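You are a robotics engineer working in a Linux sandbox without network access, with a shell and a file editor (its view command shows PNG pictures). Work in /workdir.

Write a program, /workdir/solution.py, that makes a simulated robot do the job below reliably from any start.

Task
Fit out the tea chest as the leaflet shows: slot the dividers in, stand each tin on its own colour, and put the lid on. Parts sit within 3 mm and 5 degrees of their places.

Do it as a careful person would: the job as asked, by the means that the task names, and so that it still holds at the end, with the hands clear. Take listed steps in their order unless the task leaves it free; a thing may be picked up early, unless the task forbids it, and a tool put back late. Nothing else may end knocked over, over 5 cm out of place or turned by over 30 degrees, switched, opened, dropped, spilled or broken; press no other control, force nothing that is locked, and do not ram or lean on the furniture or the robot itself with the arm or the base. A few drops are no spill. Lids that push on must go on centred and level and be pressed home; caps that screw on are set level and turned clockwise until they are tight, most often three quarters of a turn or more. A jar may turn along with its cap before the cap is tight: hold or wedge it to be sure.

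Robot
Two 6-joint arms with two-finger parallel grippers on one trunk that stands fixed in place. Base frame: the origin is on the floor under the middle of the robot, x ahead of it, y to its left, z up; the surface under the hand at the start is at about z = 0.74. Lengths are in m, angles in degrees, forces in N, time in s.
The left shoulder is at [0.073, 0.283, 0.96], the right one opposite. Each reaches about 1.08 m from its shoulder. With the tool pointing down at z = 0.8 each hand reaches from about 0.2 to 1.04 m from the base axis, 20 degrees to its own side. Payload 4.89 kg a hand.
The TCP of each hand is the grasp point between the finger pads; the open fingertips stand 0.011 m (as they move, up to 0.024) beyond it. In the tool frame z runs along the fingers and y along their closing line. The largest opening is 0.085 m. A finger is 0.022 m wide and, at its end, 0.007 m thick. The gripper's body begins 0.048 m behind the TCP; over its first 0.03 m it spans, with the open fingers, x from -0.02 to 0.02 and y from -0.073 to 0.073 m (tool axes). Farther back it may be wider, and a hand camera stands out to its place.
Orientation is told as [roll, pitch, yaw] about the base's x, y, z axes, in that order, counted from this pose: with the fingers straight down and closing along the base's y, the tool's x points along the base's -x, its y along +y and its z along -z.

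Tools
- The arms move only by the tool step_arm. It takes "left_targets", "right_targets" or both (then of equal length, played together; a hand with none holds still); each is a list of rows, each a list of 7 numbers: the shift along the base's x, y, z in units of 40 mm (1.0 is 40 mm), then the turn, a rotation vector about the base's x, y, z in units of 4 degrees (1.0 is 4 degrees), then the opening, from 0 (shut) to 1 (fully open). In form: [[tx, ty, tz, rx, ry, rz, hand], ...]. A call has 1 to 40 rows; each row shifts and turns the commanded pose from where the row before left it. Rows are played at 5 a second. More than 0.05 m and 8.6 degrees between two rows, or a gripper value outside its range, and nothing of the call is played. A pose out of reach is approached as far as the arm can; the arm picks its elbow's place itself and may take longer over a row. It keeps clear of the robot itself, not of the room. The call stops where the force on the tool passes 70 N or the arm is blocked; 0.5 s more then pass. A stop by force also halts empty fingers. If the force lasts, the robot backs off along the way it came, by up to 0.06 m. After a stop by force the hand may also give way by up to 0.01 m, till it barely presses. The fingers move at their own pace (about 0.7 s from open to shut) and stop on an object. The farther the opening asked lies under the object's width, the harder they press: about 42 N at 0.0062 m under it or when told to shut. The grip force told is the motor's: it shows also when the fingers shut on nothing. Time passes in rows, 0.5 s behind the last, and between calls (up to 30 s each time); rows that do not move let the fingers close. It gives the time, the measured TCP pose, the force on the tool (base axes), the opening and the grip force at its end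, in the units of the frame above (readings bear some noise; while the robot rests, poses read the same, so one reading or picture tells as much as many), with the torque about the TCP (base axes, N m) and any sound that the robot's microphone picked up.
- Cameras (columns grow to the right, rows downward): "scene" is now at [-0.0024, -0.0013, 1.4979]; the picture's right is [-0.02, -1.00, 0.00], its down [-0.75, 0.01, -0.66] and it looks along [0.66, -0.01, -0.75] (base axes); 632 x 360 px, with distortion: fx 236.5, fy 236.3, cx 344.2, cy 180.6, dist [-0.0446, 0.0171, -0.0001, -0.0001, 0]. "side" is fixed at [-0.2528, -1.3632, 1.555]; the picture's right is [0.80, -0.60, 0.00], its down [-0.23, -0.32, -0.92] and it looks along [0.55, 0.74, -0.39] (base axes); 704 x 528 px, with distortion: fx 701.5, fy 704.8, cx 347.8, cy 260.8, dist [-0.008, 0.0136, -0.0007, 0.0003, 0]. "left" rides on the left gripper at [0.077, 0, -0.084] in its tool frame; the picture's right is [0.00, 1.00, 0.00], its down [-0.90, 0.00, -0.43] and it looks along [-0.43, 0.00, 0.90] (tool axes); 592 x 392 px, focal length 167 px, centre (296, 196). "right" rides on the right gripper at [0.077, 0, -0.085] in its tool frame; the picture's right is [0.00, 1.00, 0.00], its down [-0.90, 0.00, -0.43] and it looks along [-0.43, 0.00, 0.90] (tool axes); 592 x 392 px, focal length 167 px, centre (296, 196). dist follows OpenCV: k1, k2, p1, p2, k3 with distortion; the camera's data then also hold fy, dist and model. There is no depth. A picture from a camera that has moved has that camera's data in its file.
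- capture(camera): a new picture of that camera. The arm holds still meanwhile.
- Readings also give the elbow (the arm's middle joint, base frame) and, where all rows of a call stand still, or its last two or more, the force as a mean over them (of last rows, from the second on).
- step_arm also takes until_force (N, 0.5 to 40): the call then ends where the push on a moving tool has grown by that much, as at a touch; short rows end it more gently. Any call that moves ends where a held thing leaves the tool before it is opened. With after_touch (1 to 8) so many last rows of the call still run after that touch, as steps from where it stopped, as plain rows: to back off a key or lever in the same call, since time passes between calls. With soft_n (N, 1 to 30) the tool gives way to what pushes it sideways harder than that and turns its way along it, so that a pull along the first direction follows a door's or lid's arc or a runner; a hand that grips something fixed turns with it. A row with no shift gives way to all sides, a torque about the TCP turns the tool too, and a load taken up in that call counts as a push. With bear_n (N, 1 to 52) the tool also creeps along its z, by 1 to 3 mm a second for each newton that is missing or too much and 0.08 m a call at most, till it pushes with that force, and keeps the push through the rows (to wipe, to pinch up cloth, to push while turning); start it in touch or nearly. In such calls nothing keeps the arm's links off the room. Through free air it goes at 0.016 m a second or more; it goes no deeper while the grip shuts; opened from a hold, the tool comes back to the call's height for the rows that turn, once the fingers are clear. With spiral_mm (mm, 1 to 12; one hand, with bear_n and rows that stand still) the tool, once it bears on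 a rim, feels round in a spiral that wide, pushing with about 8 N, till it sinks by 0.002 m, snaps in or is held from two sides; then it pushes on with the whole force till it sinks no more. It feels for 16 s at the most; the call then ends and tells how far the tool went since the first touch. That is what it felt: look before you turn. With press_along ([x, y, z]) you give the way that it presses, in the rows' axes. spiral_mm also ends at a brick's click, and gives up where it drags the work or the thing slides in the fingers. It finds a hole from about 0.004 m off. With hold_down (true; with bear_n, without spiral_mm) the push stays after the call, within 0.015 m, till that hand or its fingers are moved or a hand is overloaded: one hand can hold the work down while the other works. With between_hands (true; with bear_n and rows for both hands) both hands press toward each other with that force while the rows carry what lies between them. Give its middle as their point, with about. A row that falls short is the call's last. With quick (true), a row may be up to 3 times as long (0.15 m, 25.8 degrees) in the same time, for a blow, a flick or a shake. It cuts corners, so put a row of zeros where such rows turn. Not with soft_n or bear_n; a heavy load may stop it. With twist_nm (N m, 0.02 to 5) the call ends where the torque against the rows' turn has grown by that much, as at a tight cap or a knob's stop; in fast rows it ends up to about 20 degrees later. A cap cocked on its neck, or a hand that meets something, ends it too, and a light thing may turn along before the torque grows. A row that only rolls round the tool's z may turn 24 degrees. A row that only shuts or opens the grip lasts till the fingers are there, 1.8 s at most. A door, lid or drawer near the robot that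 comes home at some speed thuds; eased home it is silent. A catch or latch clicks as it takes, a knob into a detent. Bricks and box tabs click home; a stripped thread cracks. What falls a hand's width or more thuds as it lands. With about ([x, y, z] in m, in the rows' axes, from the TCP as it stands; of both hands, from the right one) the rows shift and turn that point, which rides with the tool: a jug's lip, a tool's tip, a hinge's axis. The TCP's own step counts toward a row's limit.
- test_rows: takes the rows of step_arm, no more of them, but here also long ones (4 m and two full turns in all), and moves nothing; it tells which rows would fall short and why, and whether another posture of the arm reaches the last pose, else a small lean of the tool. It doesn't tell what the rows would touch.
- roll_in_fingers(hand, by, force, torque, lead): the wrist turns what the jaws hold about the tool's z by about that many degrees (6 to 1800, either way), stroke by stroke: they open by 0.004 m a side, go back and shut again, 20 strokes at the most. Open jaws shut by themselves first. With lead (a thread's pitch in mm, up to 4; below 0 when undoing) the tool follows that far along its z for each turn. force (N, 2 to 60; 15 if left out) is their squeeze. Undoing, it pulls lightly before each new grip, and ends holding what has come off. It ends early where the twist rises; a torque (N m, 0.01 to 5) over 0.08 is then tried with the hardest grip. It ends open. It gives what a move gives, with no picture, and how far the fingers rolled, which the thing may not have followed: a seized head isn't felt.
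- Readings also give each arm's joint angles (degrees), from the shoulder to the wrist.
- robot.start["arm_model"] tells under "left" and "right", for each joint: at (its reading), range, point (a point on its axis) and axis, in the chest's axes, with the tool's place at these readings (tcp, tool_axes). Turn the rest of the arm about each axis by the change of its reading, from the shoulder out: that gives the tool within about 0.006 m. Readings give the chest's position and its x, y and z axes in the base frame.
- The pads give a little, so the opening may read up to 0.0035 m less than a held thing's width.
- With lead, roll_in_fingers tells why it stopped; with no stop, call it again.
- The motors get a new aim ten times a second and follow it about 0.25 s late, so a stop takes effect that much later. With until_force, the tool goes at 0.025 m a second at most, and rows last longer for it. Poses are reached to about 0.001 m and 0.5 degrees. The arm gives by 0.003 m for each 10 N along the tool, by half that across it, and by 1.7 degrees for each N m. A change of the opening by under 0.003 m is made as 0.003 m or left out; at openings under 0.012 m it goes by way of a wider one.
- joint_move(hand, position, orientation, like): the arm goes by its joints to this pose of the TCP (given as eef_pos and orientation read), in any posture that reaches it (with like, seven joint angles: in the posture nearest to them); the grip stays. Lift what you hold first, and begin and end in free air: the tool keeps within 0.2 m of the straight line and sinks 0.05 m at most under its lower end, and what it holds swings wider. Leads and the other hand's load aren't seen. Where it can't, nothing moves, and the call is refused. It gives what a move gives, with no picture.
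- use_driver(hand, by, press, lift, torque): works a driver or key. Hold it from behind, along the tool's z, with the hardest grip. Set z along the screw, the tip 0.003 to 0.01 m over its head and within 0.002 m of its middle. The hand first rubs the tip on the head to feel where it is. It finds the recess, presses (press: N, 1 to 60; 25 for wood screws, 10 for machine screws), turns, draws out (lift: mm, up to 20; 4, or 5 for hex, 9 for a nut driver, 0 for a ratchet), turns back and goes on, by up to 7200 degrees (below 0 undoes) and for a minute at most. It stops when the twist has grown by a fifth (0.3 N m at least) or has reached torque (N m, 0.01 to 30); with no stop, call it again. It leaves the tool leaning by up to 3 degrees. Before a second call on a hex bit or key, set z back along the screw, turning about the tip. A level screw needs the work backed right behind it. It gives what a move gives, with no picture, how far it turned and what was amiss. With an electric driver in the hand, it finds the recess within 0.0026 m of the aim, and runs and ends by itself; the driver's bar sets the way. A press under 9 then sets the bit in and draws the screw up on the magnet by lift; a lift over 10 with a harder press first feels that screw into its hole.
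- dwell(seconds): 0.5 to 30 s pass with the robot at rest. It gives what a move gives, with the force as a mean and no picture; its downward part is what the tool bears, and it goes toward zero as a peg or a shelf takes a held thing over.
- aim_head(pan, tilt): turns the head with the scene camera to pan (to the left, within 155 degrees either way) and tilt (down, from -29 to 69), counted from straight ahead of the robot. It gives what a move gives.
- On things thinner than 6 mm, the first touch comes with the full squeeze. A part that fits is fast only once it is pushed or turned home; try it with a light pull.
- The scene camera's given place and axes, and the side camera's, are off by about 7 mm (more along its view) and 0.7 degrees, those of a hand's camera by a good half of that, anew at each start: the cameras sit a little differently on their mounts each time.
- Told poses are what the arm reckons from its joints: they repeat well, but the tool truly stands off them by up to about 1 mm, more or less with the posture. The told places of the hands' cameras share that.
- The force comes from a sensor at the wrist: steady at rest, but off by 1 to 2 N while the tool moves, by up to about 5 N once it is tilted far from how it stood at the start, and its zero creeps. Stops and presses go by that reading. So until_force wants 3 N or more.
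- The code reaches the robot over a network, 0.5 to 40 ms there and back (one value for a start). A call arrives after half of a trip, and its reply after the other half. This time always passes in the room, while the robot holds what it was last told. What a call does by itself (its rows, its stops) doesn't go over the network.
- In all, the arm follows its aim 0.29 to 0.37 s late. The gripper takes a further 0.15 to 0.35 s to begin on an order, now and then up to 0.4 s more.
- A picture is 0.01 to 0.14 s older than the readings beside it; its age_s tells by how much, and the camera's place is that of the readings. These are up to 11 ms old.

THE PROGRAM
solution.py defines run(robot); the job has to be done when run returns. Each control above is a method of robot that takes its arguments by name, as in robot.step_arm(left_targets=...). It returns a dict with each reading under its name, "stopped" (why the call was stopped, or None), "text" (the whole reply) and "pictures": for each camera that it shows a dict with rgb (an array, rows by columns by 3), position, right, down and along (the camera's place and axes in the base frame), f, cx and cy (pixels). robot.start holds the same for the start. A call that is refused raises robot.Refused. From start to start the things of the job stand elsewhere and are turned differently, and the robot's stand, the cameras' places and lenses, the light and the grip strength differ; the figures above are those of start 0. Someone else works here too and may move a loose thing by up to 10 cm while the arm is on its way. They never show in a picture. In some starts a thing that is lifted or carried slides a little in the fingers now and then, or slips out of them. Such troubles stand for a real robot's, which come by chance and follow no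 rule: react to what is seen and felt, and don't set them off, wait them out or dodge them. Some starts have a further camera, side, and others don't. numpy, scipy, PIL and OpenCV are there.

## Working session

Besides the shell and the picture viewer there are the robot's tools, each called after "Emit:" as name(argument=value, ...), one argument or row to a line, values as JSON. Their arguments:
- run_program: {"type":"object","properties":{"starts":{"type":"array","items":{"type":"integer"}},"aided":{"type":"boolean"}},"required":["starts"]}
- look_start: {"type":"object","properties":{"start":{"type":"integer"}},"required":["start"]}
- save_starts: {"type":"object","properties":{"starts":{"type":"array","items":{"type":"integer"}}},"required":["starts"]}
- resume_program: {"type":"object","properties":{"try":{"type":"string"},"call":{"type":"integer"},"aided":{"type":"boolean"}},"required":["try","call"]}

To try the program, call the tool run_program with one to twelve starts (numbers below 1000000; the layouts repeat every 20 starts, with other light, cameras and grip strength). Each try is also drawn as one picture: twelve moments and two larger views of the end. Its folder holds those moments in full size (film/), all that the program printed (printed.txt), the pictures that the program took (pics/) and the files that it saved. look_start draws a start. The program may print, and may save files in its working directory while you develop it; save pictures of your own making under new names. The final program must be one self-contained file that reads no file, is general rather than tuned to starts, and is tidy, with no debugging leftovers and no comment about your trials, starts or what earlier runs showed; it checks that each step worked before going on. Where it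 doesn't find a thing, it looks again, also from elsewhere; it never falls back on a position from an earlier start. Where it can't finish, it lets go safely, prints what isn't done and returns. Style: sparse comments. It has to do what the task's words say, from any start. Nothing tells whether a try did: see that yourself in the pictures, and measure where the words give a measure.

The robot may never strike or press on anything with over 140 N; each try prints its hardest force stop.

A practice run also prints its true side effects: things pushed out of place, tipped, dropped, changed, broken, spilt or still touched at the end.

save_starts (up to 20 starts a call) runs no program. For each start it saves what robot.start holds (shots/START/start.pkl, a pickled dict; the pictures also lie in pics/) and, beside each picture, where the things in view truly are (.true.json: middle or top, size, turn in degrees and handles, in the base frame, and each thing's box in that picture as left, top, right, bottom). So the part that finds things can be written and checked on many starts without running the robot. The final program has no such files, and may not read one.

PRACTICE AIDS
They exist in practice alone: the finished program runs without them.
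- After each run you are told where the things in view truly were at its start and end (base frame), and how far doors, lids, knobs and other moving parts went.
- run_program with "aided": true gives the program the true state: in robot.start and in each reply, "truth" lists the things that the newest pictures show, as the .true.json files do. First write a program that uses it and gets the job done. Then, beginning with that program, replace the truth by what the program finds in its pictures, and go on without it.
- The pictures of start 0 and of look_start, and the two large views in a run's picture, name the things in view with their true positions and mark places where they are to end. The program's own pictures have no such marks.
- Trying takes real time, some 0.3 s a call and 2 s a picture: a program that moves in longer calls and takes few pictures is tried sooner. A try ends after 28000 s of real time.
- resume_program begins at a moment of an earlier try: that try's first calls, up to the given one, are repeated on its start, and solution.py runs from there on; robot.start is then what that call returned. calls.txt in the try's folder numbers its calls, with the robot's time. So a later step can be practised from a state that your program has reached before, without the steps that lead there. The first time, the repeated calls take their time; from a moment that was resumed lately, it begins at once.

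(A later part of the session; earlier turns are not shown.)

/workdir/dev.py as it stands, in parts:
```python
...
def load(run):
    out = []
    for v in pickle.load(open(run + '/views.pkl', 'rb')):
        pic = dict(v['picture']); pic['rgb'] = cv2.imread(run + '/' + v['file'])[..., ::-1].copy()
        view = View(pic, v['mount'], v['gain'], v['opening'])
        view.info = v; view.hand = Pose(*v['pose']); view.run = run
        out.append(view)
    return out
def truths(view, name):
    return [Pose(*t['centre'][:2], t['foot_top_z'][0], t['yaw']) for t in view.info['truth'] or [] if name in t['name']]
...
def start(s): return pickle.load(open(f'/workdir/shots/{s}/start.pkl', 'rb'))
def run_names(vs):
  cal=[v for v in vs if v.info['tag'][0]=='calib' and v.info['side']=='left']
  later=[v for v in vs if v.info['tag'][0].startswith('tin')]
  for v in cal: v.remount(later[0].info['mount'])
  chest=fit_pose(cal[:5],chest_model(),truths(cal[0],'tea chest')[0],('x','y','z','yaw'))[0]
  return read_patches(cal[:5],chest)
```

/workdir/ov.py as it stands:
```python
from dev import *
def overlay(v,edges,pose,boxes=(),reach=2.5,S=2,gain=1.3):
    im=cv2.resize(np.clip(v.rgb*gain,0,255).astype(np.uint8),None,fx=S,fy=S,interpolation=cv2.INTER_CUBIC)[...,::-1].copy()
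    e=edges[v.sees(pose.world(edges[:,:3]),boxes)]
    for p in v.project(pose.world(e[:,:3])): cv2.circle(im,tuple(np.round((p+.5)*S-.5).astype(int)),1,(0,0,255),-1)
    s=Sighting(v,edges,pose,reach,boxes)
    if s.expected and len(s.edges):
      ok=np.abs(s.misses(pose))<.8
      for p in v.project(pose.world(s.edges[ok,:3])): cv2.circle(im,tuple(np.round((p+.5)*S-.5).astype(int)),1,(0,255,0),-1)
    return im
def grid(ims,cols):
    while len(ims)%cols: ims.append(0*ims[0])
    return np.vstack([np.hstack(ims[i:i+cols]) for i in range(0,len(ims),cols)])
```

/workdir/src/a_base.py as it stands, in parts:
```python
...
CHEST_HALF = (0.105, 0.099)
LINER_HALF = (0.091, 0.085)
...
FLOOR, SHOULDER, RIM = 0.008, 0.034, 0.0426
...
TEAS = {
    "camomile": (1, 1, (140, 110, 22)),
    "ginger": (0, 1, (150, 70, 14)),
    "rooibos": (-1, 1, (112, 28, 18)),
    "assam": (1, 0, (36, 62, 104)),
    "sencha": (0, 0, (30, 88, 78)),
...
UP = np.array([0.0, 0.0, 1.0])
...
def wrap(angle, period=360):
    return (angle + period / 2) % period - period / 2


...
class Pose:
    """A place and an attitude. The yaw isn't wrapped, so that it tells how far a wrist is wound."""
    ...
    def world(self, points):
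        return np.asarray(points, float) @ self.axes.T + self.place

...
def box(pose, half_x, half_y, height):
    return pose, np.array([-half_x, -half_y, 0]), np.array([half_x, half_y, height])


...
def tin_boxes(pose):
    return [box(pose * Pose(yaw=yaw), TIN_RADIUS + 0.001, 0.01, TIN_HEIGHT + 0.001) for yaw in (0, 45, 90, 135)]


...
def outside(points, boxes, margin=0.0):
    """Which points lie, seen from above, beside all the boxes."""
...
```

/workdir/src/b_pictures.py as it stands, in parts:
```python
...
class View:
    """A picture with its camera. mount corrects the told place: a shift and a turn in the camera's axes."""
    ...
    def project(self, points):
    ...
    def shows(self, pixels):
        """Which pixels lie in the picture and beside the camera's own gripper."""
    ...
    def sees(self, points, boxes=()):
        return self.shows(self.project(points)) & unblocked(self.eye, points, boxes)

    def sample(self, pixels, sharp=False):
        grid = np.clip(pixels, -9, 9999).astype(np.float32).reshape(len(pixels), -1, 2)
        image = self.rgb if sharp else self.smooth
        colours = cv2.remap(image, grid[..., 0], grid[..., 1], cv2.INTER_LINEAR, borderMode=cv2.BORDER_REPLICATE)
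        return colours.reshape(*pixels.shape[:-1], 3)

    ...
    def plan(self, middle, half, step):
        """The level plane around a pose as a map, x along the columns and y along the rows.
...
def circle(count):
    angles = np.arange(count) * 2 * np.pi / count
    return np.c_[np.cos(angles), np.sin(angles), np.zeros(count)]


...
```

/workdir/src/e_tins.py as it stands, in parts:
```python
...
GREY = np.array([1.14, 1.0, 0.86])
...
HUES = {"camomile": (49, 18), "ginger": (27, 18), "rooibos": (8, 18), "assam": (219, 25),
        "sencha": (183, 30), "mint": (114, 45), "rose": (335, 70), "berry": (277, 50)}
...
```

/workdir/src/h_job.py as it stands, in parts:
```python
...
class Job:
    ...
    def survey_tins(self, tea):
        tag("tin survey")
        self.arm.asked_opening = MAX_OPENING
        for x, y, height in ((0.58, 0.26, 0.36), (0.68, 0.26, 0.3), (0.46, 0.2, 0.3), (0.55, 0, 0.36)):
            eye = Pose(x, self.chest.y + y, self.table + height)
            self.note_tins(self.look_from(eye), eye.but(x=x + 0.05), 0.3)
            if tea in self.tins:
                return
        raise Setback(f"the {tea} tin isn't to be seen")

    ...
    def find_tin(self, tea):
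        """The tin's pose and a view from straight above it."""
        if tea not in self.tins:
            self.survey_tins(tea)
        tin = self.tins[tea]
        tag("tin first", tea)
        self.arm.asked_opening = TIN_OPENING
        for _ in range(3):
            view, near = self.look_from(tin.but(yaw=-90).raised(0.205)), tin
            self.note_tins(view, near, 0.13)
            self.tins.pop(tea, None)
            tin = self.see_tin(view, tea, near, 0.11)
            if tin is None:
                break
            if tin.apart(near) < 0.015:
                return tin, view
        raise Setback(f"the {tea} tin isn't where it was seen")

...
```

```bash
cd /workdir && cat > fallen.py <<'E'
from dev import *
def cases(runs,what):
    out=[]
    for run in runs:
        vs=[v for v in load(run) if v.info['tag'][0]=='dropped']
        for i in range(0,len(vs)-2,3):
            g=vs[i:i+3]; key=g[0].info['tag'][2]
            if (what=='tin')!=isinstance(key,str): continue
            out.append((run,key,g))
    return out
def tr(g,name):
    for v in g[::-1]:
        t=[t for t in v.info['truth'] or [] if name in t['name']]
        if t: return t
    return []
E
python3 - <<'E'
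from fallen import *
ims=[]
for run,tea,g in cases(sorted(glob.glob('runs/017_*')),'tin'):
    t=tr(g,tea+' tin')
    if not t or t[0]['tilt']<10: continue
    v=min(g,key=lambda v:np.linalg.norm(v.eye-t[0]['centre'])); u=v.project(t[0]['centre'])
    if not v.shows(u): continue
    im=cv2.getRectSubPix(np.clip(v.rgb*1.3,0,255).astype(np.uint8),(80,80),tuple(map(float,u)))
    im=cv2.resize(im,None,fx=3,fy=3,interpolation=cv2.INTER_CUBIC)[...,::-1].copy()
    cv2.putText(im,'%s %s %d'%(run[-1],tea,t[0]['tilt']),(3,14),0,.5,(0,255,255),1); ims.append(im)
from ov import grid
cv2.imwrite('v/a.png',grid(ims,6))
E
```

```text
(no output)
```

View /workdir/v/a.png

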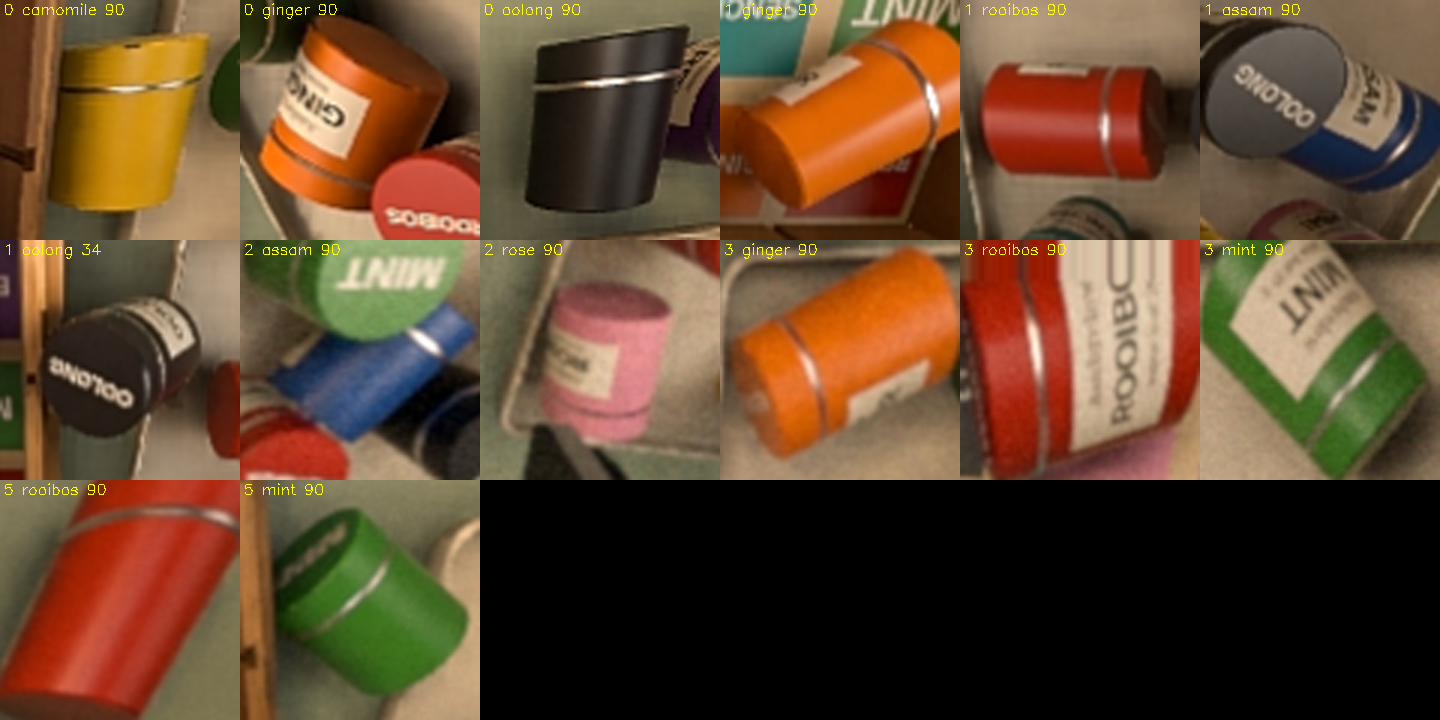

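```bash
cd /workdir && cat > t22.py <<'E'
from dev import *
from multiprocessing import Pool
def one(run):
  F={k:[] for k in TEAS}; B=[]; rng=np.random.default_rng(0)
  for v in load(run):
    if v.info['tag'][0] not in('tin survey','tin first'): continue
    ts={k:t for k in TEAS for t in truths(v,k+' tin')}
    c=truths(v,'tea chest')
    if not c: continue
    for k,t in ts.items():
      if not outside(t.place,[box(c[0],*CHEST_HALF,RIM)]) or np.hypot(t.x-v.eye[0],t.y-v.eye[1])>.25: continue
      n=np.vstack([circle(24)]*3); p=t.world(n*.0215+np.repeat([.004,.039,.051],24)[:,None]*UP); n=n@t.axes.T
      d=v.eye-p; d/=np.linalg.norm(d,axis=1)[:,None]
      ok=((n*d).sum(1)>.45)&v.sees(p,[b for o,x in ts.items() if o!=k for b in tin_boxes(x)]+[box(c[0],*CHEST_HALF,RIM)])
      if ok.any(): F[k]+=list(v.sample(v.project(p[ok])))
    p=np.c_[rng.uniform(.35,.85,400),rng.uniform(c[0].y+.08,.56,400),np.full(400,.744)]
    ok=v.sees(p,[box(x,.027,.027,.06) for x in ts.values()]+[box(c[0],*LINER_HALF,RIM+.001)])
    B+=list(v.sample(v.project(p[ok])))
  return F,B
R=Pool(2).map(one,sys.argv[1:])
F={k:np.array(sum((r[0][k] for r in R),[])) for k in TEAS}; B=np.array(sum((r[1] for r in R),[]))
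pickle.dump((F,B),open('v/sides.pkl','wb'))
import matplotlib; matplotlib.use('Agg')
E
sed -i '$d' t22.py; python3 t22.py runs/01[456]_*; python3 - <<'E'
from dev import *
F,B=pickle.load(open('v/sides.pkl','rb'))
def hsv(c): return cv2.cvtColor(np.float32(c/GREY)[None],cv2.COLOR_RGB2HSV)[0]
im=np.full((500,1100,3),255,np.uint8)
for c in [B[::10]]+[F[k][::2] for k in F]:
    h=hsv(c)
    for (a,s,v),col in zip(h,c): cv2.circle(im,(int(10+a*3),int(490-s*480)),1,tuple(map(float,np.clip(col[::-1]*1.4,0,255))),-1)
cv2.imwrite('v/a.png',im)
for k in F:
    h=hsv(F[k]); print(k,len(h),np.median(F[k],0).round(),'hue',np.percentile(wrap(h[:,0]-HUES.get(k,(0,))[0]),[5,25,50,75,95]).round(),'sat',np.percentile(h[:,1],[5,25,50,95]).round(2),'val',np.percentile(h[:,2],[5,50,75,95]).round())
h=hsv(B); print('bg sat',np.percentile(h[:,1],[50,90,95,99]).round(2),'val',np.percentile(h[:,2],[1,5,50]).round())
E
```

```text
camomile 36 [106.  78.  25.] hue [-10.  -9.  -4.  -3.  -1.] sat [0.27 0.49 0.62 0.94] val [ 74.  93. 102. 117.]
ginger 327 [70. 29.  3.] hue [-6. -3. -2. -1.  1.] sat [0.61 0.87 0.94 0.99] val [ 35.  61.  77. 103.]
rooibos 214 [68. 24. 13.] hue [ 1.  3.  5.  9. 18.] sat [0.36 0.52 0.75 0.92] val [33. 60. 67. 75.]
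assam 111 [22. 27. 36.] hue [  0.   2.   5.  10. 133.] sat [0.06 0.33 0.53 0.7 ] val [24. 42. 50. 60.]
sencha 270 [31. 49. 38.] hue [-121.  -44.  -20.   -9.   -2.] sat [0.12 0.23 0.45 0.73] val [26. 49. 61. 95.]
mint 1197 [32. 41. 14.] hue [-44. -32. -23. -18. -12.] sat [0.3  0.48 0.6  0.78] val [22. 41. 48. 62.]
oolong 436 [25. 19. 12.] hue [26. 33. 37. 40. 50.] sat [0.18 0.28 0.35 0.58] val [10. 22. 28. 48.]
rose 513 [84. 46. 41.] hue [10. 17. 22. 27. 40.] sat [0.29 0.36 0.39 0.47] val [ 45.  74.  90. 115.]
berry 1327 [41. 22. 29.] hue [11. 23. 37. 60. 91.] sat [0.15 0.3  0.39 0.54] val [17. 37. 45. 59.]
bg sat [0.15 0.23 0.27 0.66] val [31. 51. 98.]
```

View /workdir/v/a.png

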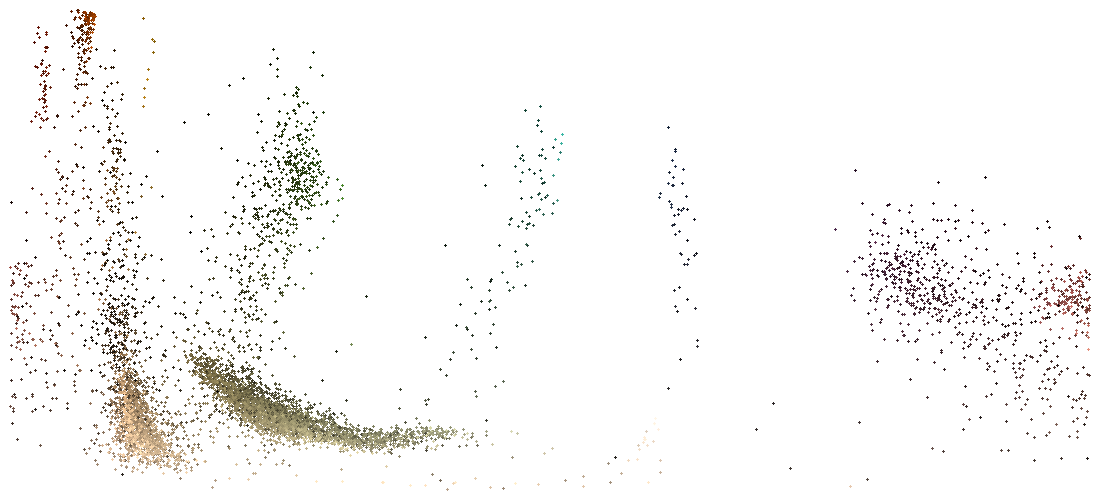

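```bash
cd /workdir && python3 - <<'E'
from fallen import *
from ov import grid
ims=[]
for run,slot,g in cases(sorted(glob.glob('runs/017_*')),'div'):
    ts=[t for t in tr(g,slot[0]+' divider') if t['tilt']>3 or abs(t['centre'][2]-.76)>.002]
    if not ts: continue
    t=ts[-1]
    for v in g[:2]:
      u=v.project(t['centre'])
      im=cv2.getRectSubPix(np.clip(v.rgb*1.3,0,255).astype(np.uint8),(190,210),tuple(map(float,u)))
      im=cv2.resize(im,None,fx=1.5,fy=1.5,interpolation=cv2.INTER_CUBIC)[...,::-1].copy()
      cv2.putText(im,'%s %s %d z%d'%(run[-1],slot[0],t['tilt'],t['centre'][2]*1000),(3,14),0,.5,(0,255,255),1); ims.append(im)
cv2.imwrite('v/a.png',grid(ims,6))
E
```

```text
(no output)
```

View /workdir/v/a.png

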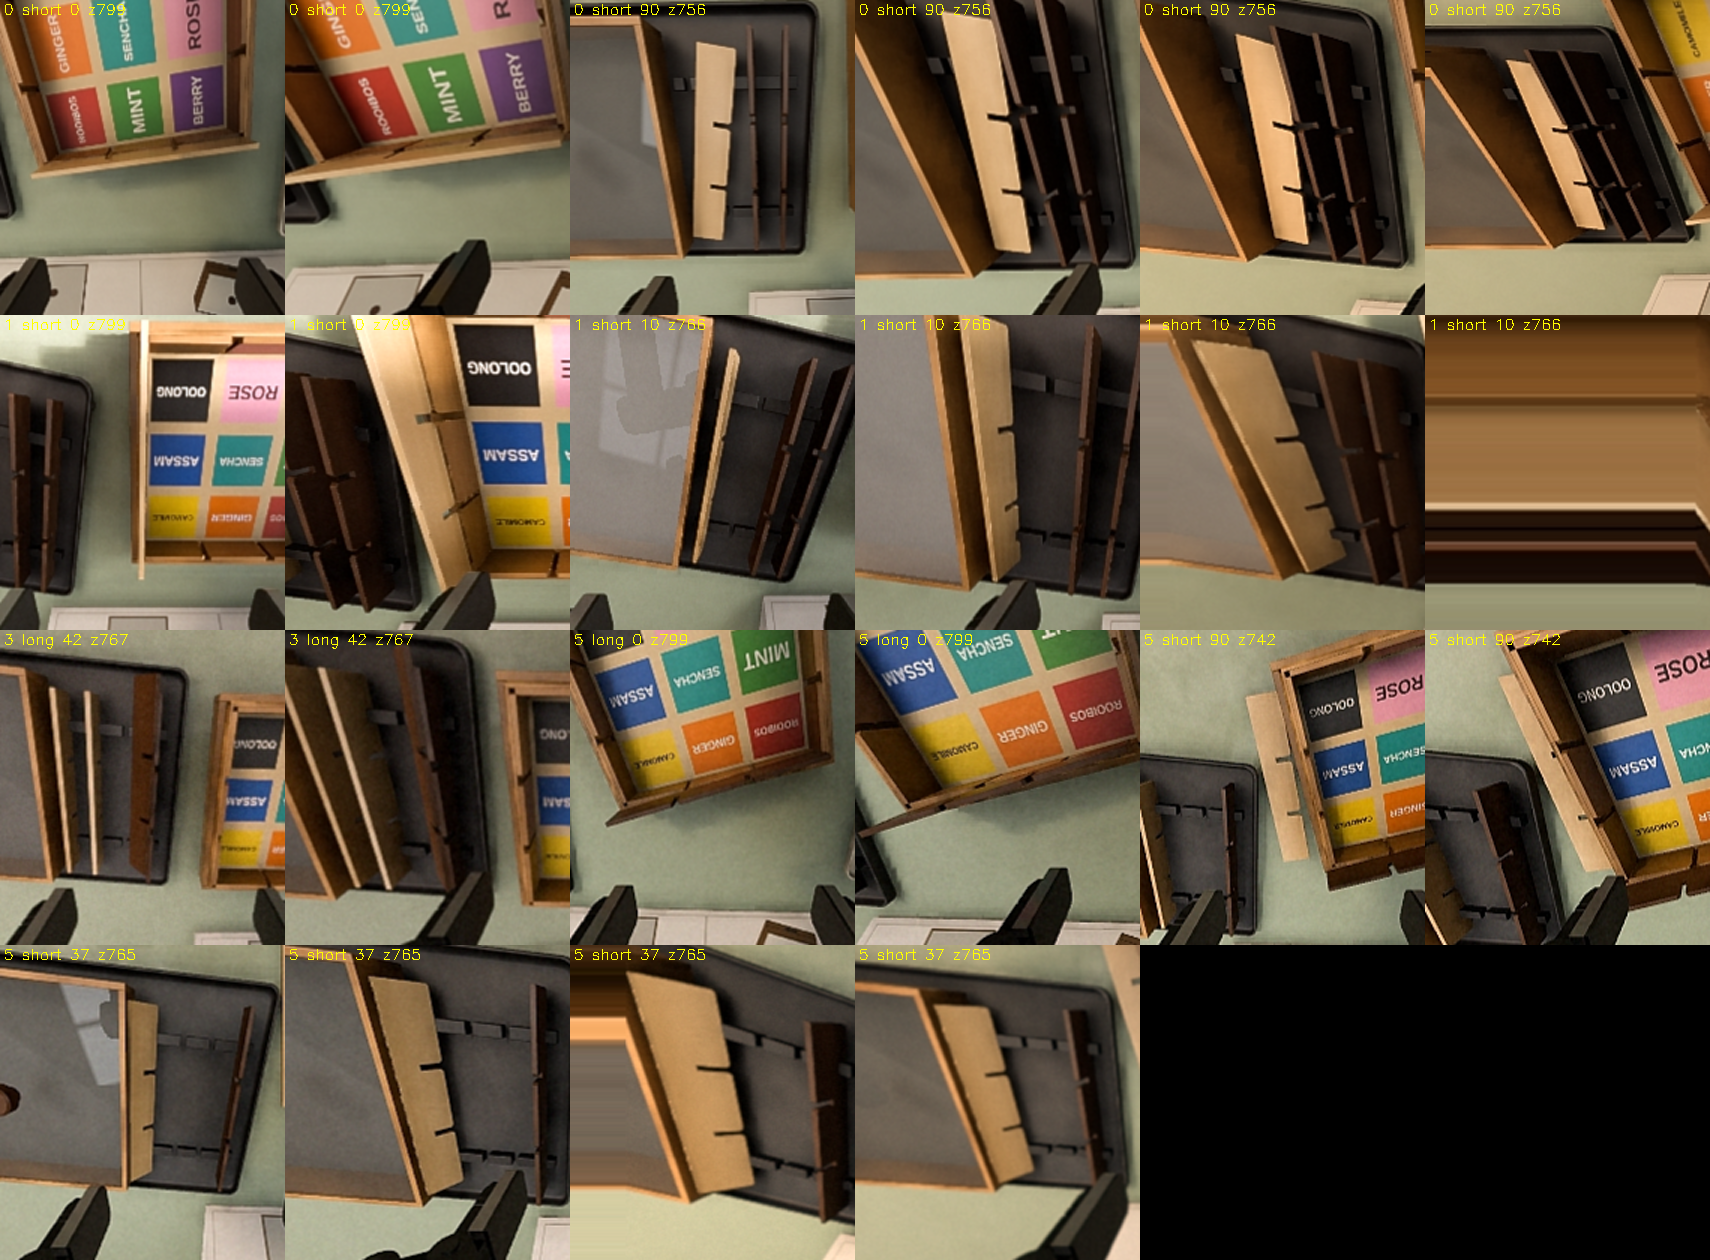

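```bash
cd /workdir && python3 - <<'E'
from dev import *
from ov import grid
ims=[]
for s in range(20):
    st=start(s); v=View(st['pictures']['scene'])
    p,rgb,ok=v.plan(Pose(.45,0,.74),.62,.005)
    im=np.clip(rgb*1.2,0,255).astype(np.uint8)[:,50:190,::-1].copy()
    for x in (.3,.4): im[::6,int((x-.45)/.005)+124-50]=(0,0,255)
    ims.append(im[::-1])
cv2.imwrite('v/a.png',grid(ims,10))
m=start(0)['arm_model']['left']
print([(j['range']) for j in (m['joints'] if isinstance(m,dict) and 'joints' in m else m) if isinstance(j,dict)])
E
```

```text
[]
```

View /workdir/v/a.png

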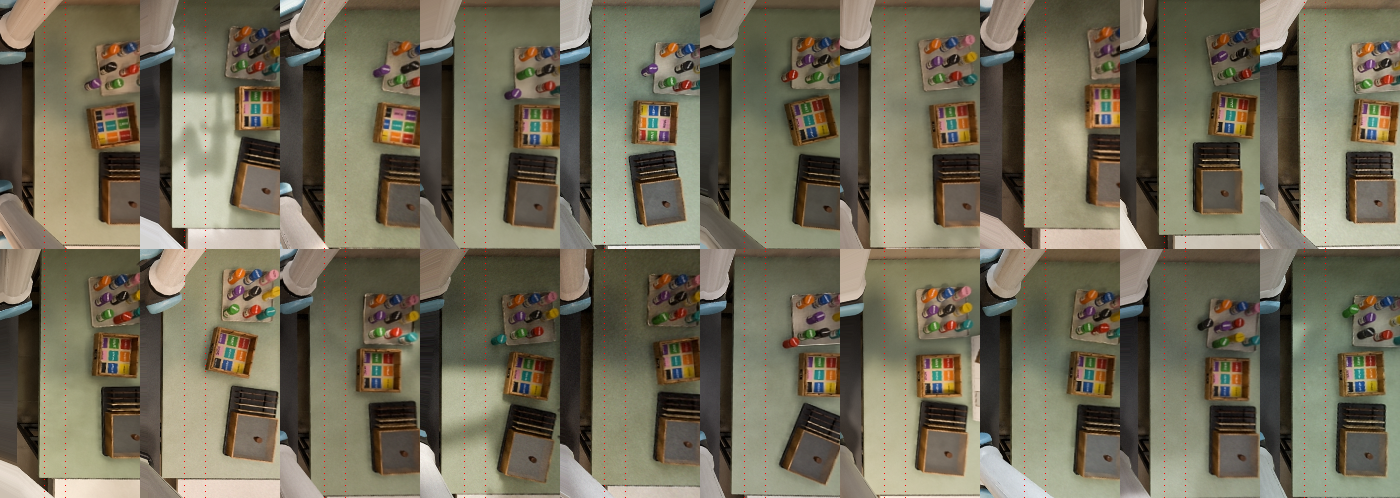

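```bash
cd /workdir; ls; ls src; wc -l src/*; cat mk.sh mkfinal.sh mkexp.sh; cat src/a_base.py src/b_pictures.py
```

```text
__pycache__
crop.py
dev.py
dig.py
drops.py
exp_survey.py
fallen.py
mk.sh
mkexp.sh
mkfinal.sh
mont.py
old
ov.py
pics
runs
shots
show_truth.py
solution.py
src
start0
t1.py
t10.py
t11.py
t12.py
t13.py
t14.py
t15.py
t16.py
t17.py
t18.py
t19.py
t2.py
t20.py
t21.py
t22.py
t3.py
t4.py
t5.py
t6.py
t7.py
t8.py
t9.py
t_div.py
t_tin.py
v
a_base.py
b_pictures.py
c_chest.py
d_wood.py
e_tins.py
g_arm.py
h_job.py
z_dev.py
zz_drop.py
  151 src/a_base.py
  169 src/b_pictures.py
   88 src/c_chest.py
  104 src/d_wood.py
   82 src/e_tins.py
  122 src/g_arm.py
  610 src/h_job.py
   82 src/z_dev.py
   42 src/zz_drop.py
 1450 total
cd /workdir; cat src/[a-y]_*.py src/z_dev.py > solution.py; python3 -m py_compile solution.py
cd /workdir; cat src/[a-y]_*.py | grep -vE '^\s*(log|tag)\(' > solution.py; python3 -m py_compile solution.py
cd /workdir; cat src/[a-y]_*.py src/z_dev.py src/zz_drop.py $1 > solution.py; python3 -m py_compile solution.py
"""Fits out the tea chest in the leaflet's order: long dividers, short dividers, tins row by row, lid.

Lengths are in metres and angles in degrees. A thing's pose is that of the middle of its foot.
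"""
import cv2
import numpy as np
from scipy.optimize import least_squares
from scipy.spatial.transform import Rotation

TABLE_Z = 0.74
TRAY_FLOOR = 0.004

CHEST_HALF = (0.105, 0.099)
LINER_HALF = (0.091, 0.085)
LIP_HALF = (0.0995, 0.0935)
FLOOR, SHOULDER, RIM = 0.008, 0.034, 0.0426
CELL_PITCH = np.array([0.062, 0.058])
PATCH_PITCH = np.array([0.06186, 0.05783])
PATCH_HALF = (0.0254, 0.0237)

DIVIDER_LENGTH = {"long": 0.189, "short": 0.177}
DIVIDER_HEIGHT, DIVIDER_THICKNESS = 0.032, 0.004
# Kind, middle and direction of each divider in the chest's frame.
SLOTS = [("long", 0, 0.029, 0), ("long", 0, -0.029, 0), ("short", 0.031, 0, 90), ("short", -0.031, 0, 90)]

TIN_RADIUS, TIN_HEIGHT = 0.022, 0.056
# Column, row and colour of each tea's patch, in the order of the leaflet.
TEAS = {
    "camomile": (1, 1, (140, 110, 22)),
    "ginger": (0, 1, (150, 70, 14)),
    "rooibos": (-1, 1, (112, 28, 18)),
    "assam": (1, 0, (36, 62, 104)),
    "sencha": (0, 0, (30, 88, 78)),
    "mint": (-1, 0, (46, 82, 28)),
    "oolong": (1, -1, (30, 28, 26)),
    "rose": (0, -1, (138, 82, 86)),
    "berry": (-1, -1, (56, 28, 60)),
}

LID_HALF = (0.105, 0.099)
LID_WALL, LID_HEIGHT, KNOB_TOP = 0.005, 0.039, 0.064

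CREAM = np.array([150.0, 122.0, 88.0])
WOOD = np.array([132.0, 92.0, 57.0])
DIVIDER_COLOUR = {"long": np.array([66.0, 45.0, 34.0]), "short": np.array([165.0, 137.0, 108.0])}

UP = np.array([0.0, 0.0, 1.0])
ALL_AXES = ("x", "y", "z", "yaw", "pitch", "roll")


class Trouble(Exception):
    """Something that keeps the job from going on."""


# ---------------------------------------------------------------- geometry

def wrap(angle, period=360):
    return (angle + period / 2) % period - period / 2


def best_of(scored):
    return max(scored, key=lambda item: item[-1])


class Pose:
    """A place and an attitude. The yaw isn't wrapped, so that it tells how far a wrist is wound."""

    def __init__(self, x=0.0, y=0.0, z=0.0, yaw=0.0, pitch=0.0, roll=0.0):
        self.values = np.array([x, y, z, yaw, pitch, roll], float)
        self.x, self.y, self.z, self.yaw, self.pitch, self.roll = self.values
        self.place = self.values[:3]
        self.axes = Rotation.from_euler("ZYX", self.values[3:], degrees=True).as_matrix()

    @staticmethod
    def of(place, axes, near_yaw):
        yaw, pitch, roll = Rotation.from_matrix(axes).as_euler("ZYX", degrees=True)
        return Pose(*place, near_yaw + wrap(yaw - near_yaw), pitch, roll)

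    def __mul__(self, other):
        return Pose.of(self.world(other.place), self.axes @ other.axes, self.yaw + other.yaw)

    def __invert__(self):
        return Pose.of(self.local(np.zeros(3)), self.axes.T, -self.yaw)

    def world(self, points):
        return np.asarray(points, float) @ self.axes.T + self.place

    def local(self, points):
        return (np.asarray(points, float) - self.place) @ self.axes

    def but(self, **changes):
        return Pose(**{**dict(zip(ALL_AXES, self.values)), **changes})

    def raised(self, height):
        return self.but(z=self.z + height)

    def apart(self, other):
        return float(np.hypot(self.x - other.x, self.y - other.y))


def cell_pose(chest, tea):
    return chest * Pose(*(CELL_PITCH * TEAS[tea][:2]), FLOOR)


def slot_pose(chest, slot):
    _, x, y, yaw = slot
    return chest * Pose(x, y, FLOOR, yaw)


def box(pose, half_x, half_y, height):
    return pose, np.array([-half_x, -half_y, 0]), np.array([half_x, half_y, height])


def walls(pose, half, thickness, height):
    return [box(pose * Pose(yaw=yaw) * Pose(half[axis] - thickness / 2), thickness / 2, half[1 - axis], height)
            for axis, yaw in ((0, 0), (1, 90), (0, 180), (1, 270))]


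def lid_walls(pose):
    return walls(pose, LID_HALF, LID_WALL, LID_HEIGHT)


def divider_box(pose, kind):
    return box(pose, DIVIDER_LENGTH[kind] / 2 + 0.001, DIVIDER_THICKNESS, DIVIDER_HEIGHT + 0.001)


def tin_boxes(pose):
    return [box(pose * Pose(yaw=yaw), TIN_RADIUS + 0.001, 0.01, TIN_HEIGHT + 0.001) for yaw in (0, 45, 90, 135)]


def unblocked(eye, points, boxes):
    """Which points are seen from the eye past all the boxes."""
    clear = np.ones(len(points), bool)
    for pose, low, high in boxes:
        start = pose.local(eye)
        ray = pose.local(points) - start
        ray[np.abs(ray) < 1e-9] = 1e-9
        a, b = (low - start) / ray, (high - start) / ray
        enter, leave = np.minimum(a, b).max(1), np.maximum(a, b).min(1)
        clear &= (enter > leave) | (enter > 0.985) | (leave < 0)
    return clear


def outside(points, boxes, margin=0.0):
    """Which points lie, seen from above, beside all the boxes."""
    clear = np.ones(points.shape[:-1], bool)
    for pose, _, high in boxes:
        clear &= (np.abs(pose.local(points))[..., :2] > high[:2] + margin).any(-1)
    return clear


# ---------------------------------------------------------------- pictures

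class View:
    """A picture with its camera. mount corrects the told place: a shift and a turn in the camera's axes."""

    def __init__(self, picture, mount=(0,) * 6, gain=1.0, opening=None):
        self.picture, self.opening = picture, opening
        self.rgb = picture["rgb"].astype(np.float32) * np.float32(gain)
        self.smooth = cv2.GaussianBlur(self.rgb, (0, 0), 0.7)
        u, _, v = np.linalg.svd(np.array([picture[axis] for axis in ("right", "down", "along")], float))
        self.told_axes = u @ v
        self.remount(mount)

    def remount(self, mount):
        self.eye = np.asarray(self.picture["position"], float) + np.asarray(mount[:3]) @ self.told_axes
        self.axes = Rotation.from_rotvec(mount[3:], degrees=True).as_matrix() @ self.told_axes

    def project(self, points):
        picture = self.picture
        seen = (np.asarray(points, float) - self.eye) @ self.axes.T
        xy = seen[..., :2] / np.maximum(seen[..., 2:], 1e-4)
        if picture.get("dist") is not None:
            r2 = np.minimum((xy ** 2).sum(-1, keepdims=True), 3)
            xy = xy * (1 + picture["dist"][0] * r2 + picture["dist"][1] * r2 ** 2)
        return xy * [picture["f"], picture.get("fy", picture["f"])] + [picture["cx"] - 0.5, picture["cy"] - 0.5]

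    def shows(self, pixels):
        """Which pixels lie in the picture and beside the camera's own gripper."""
        height, width = self.rgb.shape[:2]
        u, v = pixels[..., 0], pixels[..., 1]
        inside = (u > 4) & (u < width - 5) & (v > 4) & (v < height - 5)
        if self.opening is None:
            return inside
        f = self.picture["f"]
        x, y = np.abs(u - self.picture["cx"]) / f, (v - self.picture["cy"]) / f
        past_tips = y < 0.04 + 0.8 * self.opening + 0.55 * np.maximum(x - 0.52, 0)
        between = (x < self.opening * 3.9 - 0.035) & (y < 0.7)
        return inside & (past_tips | between)

    def sees(self, points, boxes=()):
        return self.shows(self.project(points)) & unblocked(self.eye, points, boxes)

    def sample(self, pixels, sharp=False):
        grid = np.clip(pixels, -9, 9999).astype(np.float32).reshape(len(pixels), -1, 2)
        image = self.rgb if sharp else self.smooth
        colours = cv2.remap(image, grid[..., 0], grid[..., 1], cv2.INTER_LINEAR, borderMode=cv2.BORDER_REPLICATE)
        return colours.reshape(*pixels.shape[:-1], 3)

    def colour(self, points, boxes=()):
        """The median colour at those of the points that are in sight, or None."""
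        seen = self.sees(points, boxes)
        return np.median(self.sample(self.project(points[seen])), 0) if seen.sum() >= 3 else None

    def plan(self, middle, half, step):
        """The level plane around a pose as a map, x along the columns and y along the rows.

        Returns its points, their colours and which of them the picture shows.
        """
        axis = np.arange(-round(half / step), round(half / step) + 1) * step
        x, y = np.meshgrid(middle.x + axis, middle.y + axis)
        points = np.stack([x, y, np.full_like(x, middle.z)], -1)
        pixels = self.project(points)
        return points, self.sample(pixels, sharp=True), self.shows(pixels)


def tint(rgb, light=0.3):
    """Colour features that depend little on shade."""
    logs = np.log(np.asarray(rgb, np.float32) + 8)
    return np.stack([logs[..., 0] - logs[..., 1], logs[..., 2] - logs[..., 1], light * logs.mean(-1)], -1)


def likeness(rgb, colour, spread, light=0.3):
    return np.exp(-((tint(rgb, light) - tint(colour, light)) ** 2).sum(-1) / (2 * spread ** 2))


# ---------------------------------------------------------------- edge fitting
# An edge model is an array of rows: point, tangent, outward direction, colour step outward (zeros: any step).

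WIDE_REACHES = (16, 10, 6, 4, 2.5, 2.5)


def edge_line(start, end, outward, contrast=(0, 0, 0), count=9):
    start, end = np.array(start, float), np.array(end, float)
    tangent = (end - start) / np.linalg.norm(end - start)
    step = np.array(contrast, float) / max(np.linalg.norm(contrast), 1e-9)
    return np.hstack([np.linspace(start, end, count), np.tile(np.r_[tangent, outward, step], (count, 1))])


def edge_rectangle(middle, half, contrast=(0, 0, 0), count=9, part=0.8):
    sides = []
    for outward in np.array([[1.0, 0, 0], [0, 1, 0], [-1, 0, 0], [0, -1, 0]]):
        centre = middle + outward * [*half, 0]
        along = np.cross(UP, outward) * [*half, 0] * part
        sides.append(edge_line(centre - along, centre + along, outward, contrast, count))
    return np.vstack(sides)


def circle(count):
    angles = np.arange(count) * 2 * np.pi / count
    return np.c_[np.cos(angles), np.sin(angles), np.zeros(count)]


def edge_circle(radius, height, count=72):
    outward = circle(count)
    return np.hstack([radius * outward + height * UP, np.cross(UP, outward), outward, 0 * outward])


class Sighting:
    """Where a picture shows the edges of a model, looked for within reach pixels of the given pose."""

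    def __init__(self, view, edges, pose, reach, boxes=()):
        edges = edges[view.sees(pose.world(edges[:, :3]), boxes)]
        points = pose.world(edges[:, :3])
        pixels = view.project(points)
        self.view, self.expected = view, len(edges)
        self.edges, self.pixels, self.normals = edges, pixels, pixels
        if not self.expected:
            return
        along, outward = (view.project(points + 1e-4 * edges[:, k:k + 3] @ pose.axes.T) - pixels for k in (3, 6))
        along /= np.linalg.norm(along, axis=1, keepdims=True) + 1e-12
        normals = along[:, ::-1] * [1, -1]
        normals *= np.sign((normals * outward).sum(1, keepdims=True))
        offsets = np.arange(-reach - 0.75, reach + 0.76, 0.25)
        line = pixels[:, None] + offsets[:, None] * normals[:, None]
        profile = sum(view.sample(line + shift * along[:, None]) for shift in (-1, 0, 1)) / 3
        slope, offsets = profile[:, 6:] - profile[:, :-6], offsets[3:-3]
        signed = (slope * edges[:, None, 9:]).sum(-1)
        strength = np.where(edges[:, 9:].any(1)[:, None], signed, np.linalg.norm(slope, axis=-1))
        peaks = np.zeros_like(strength)
        middle = strength[:, 1:-1]
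        peaks[:, 1:-1] = middle * (middle >= strength[:, :-2]) * (middle >= strength[:, 2:])
        best = (peaks * (1 - 0.5 * (offsets / reach) ** 2)).argmax(1)
        top = peaks[np.arange(len(best)), best]
        weight = np.clip(strength - 0.7 * top[:, None], 0, None) * (np.abs(offsets - offsets[best, None]) < 1.6)
        shift = (weight * offsets).sum(1) / (weight.sum(1) + 1e-9)
        found = top > 3
        self.edges, self.normals = edges[found], normals[found]
        self.pixels = (pixels + shift[:, None] * normals)[found]

    def misses(self, pose):
        return ((self.view.project(pose.world(self.edges[:, :3])) - self.pixels) * self.normals).sum(1)

    def support(self, pose):
        return (np.abs(self.misses(pose)) < 0.8).sum() / max(self.expected, 1)


def fit_pose(views, model, pose, free=("x", "y", "yaw"), reaches=(6, 4, 2.5, 2.5)):
    """Fits the free parts of a pose, in its own axes. model(pose) gives edges and the boxes that may hide them.

    Returns the pose and the share of its visible edges that the pictures bear out.
    """
    unit = np.array([0.001 if name in ("x", "y", "z") else 0.5 for name in free])

    def shifted(change):
        return pose * Pose(**dict(zip(free, change * unit)))

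    def misses(change):
        trial = shifted(change)
        return np.concatenate([sighting.misses(trial) for sighting in sightings] + [0.02 * change])

    for reach in reaches:
        edges, boxes = model(pose)
        sightings = [Sighting(view, edges, pose, reach, boxes) for view in views]
        if sum(len(sighting.edges) for sighting in sightings) < 10:
            return pose, 0.0
        pose = shifted(least_squares(misses, np.zeros(len(free)), loss="cauchy", f_scale=reach / 6).x)
    return pose, min(sighting.support(pose) for sighting in sightings)
```

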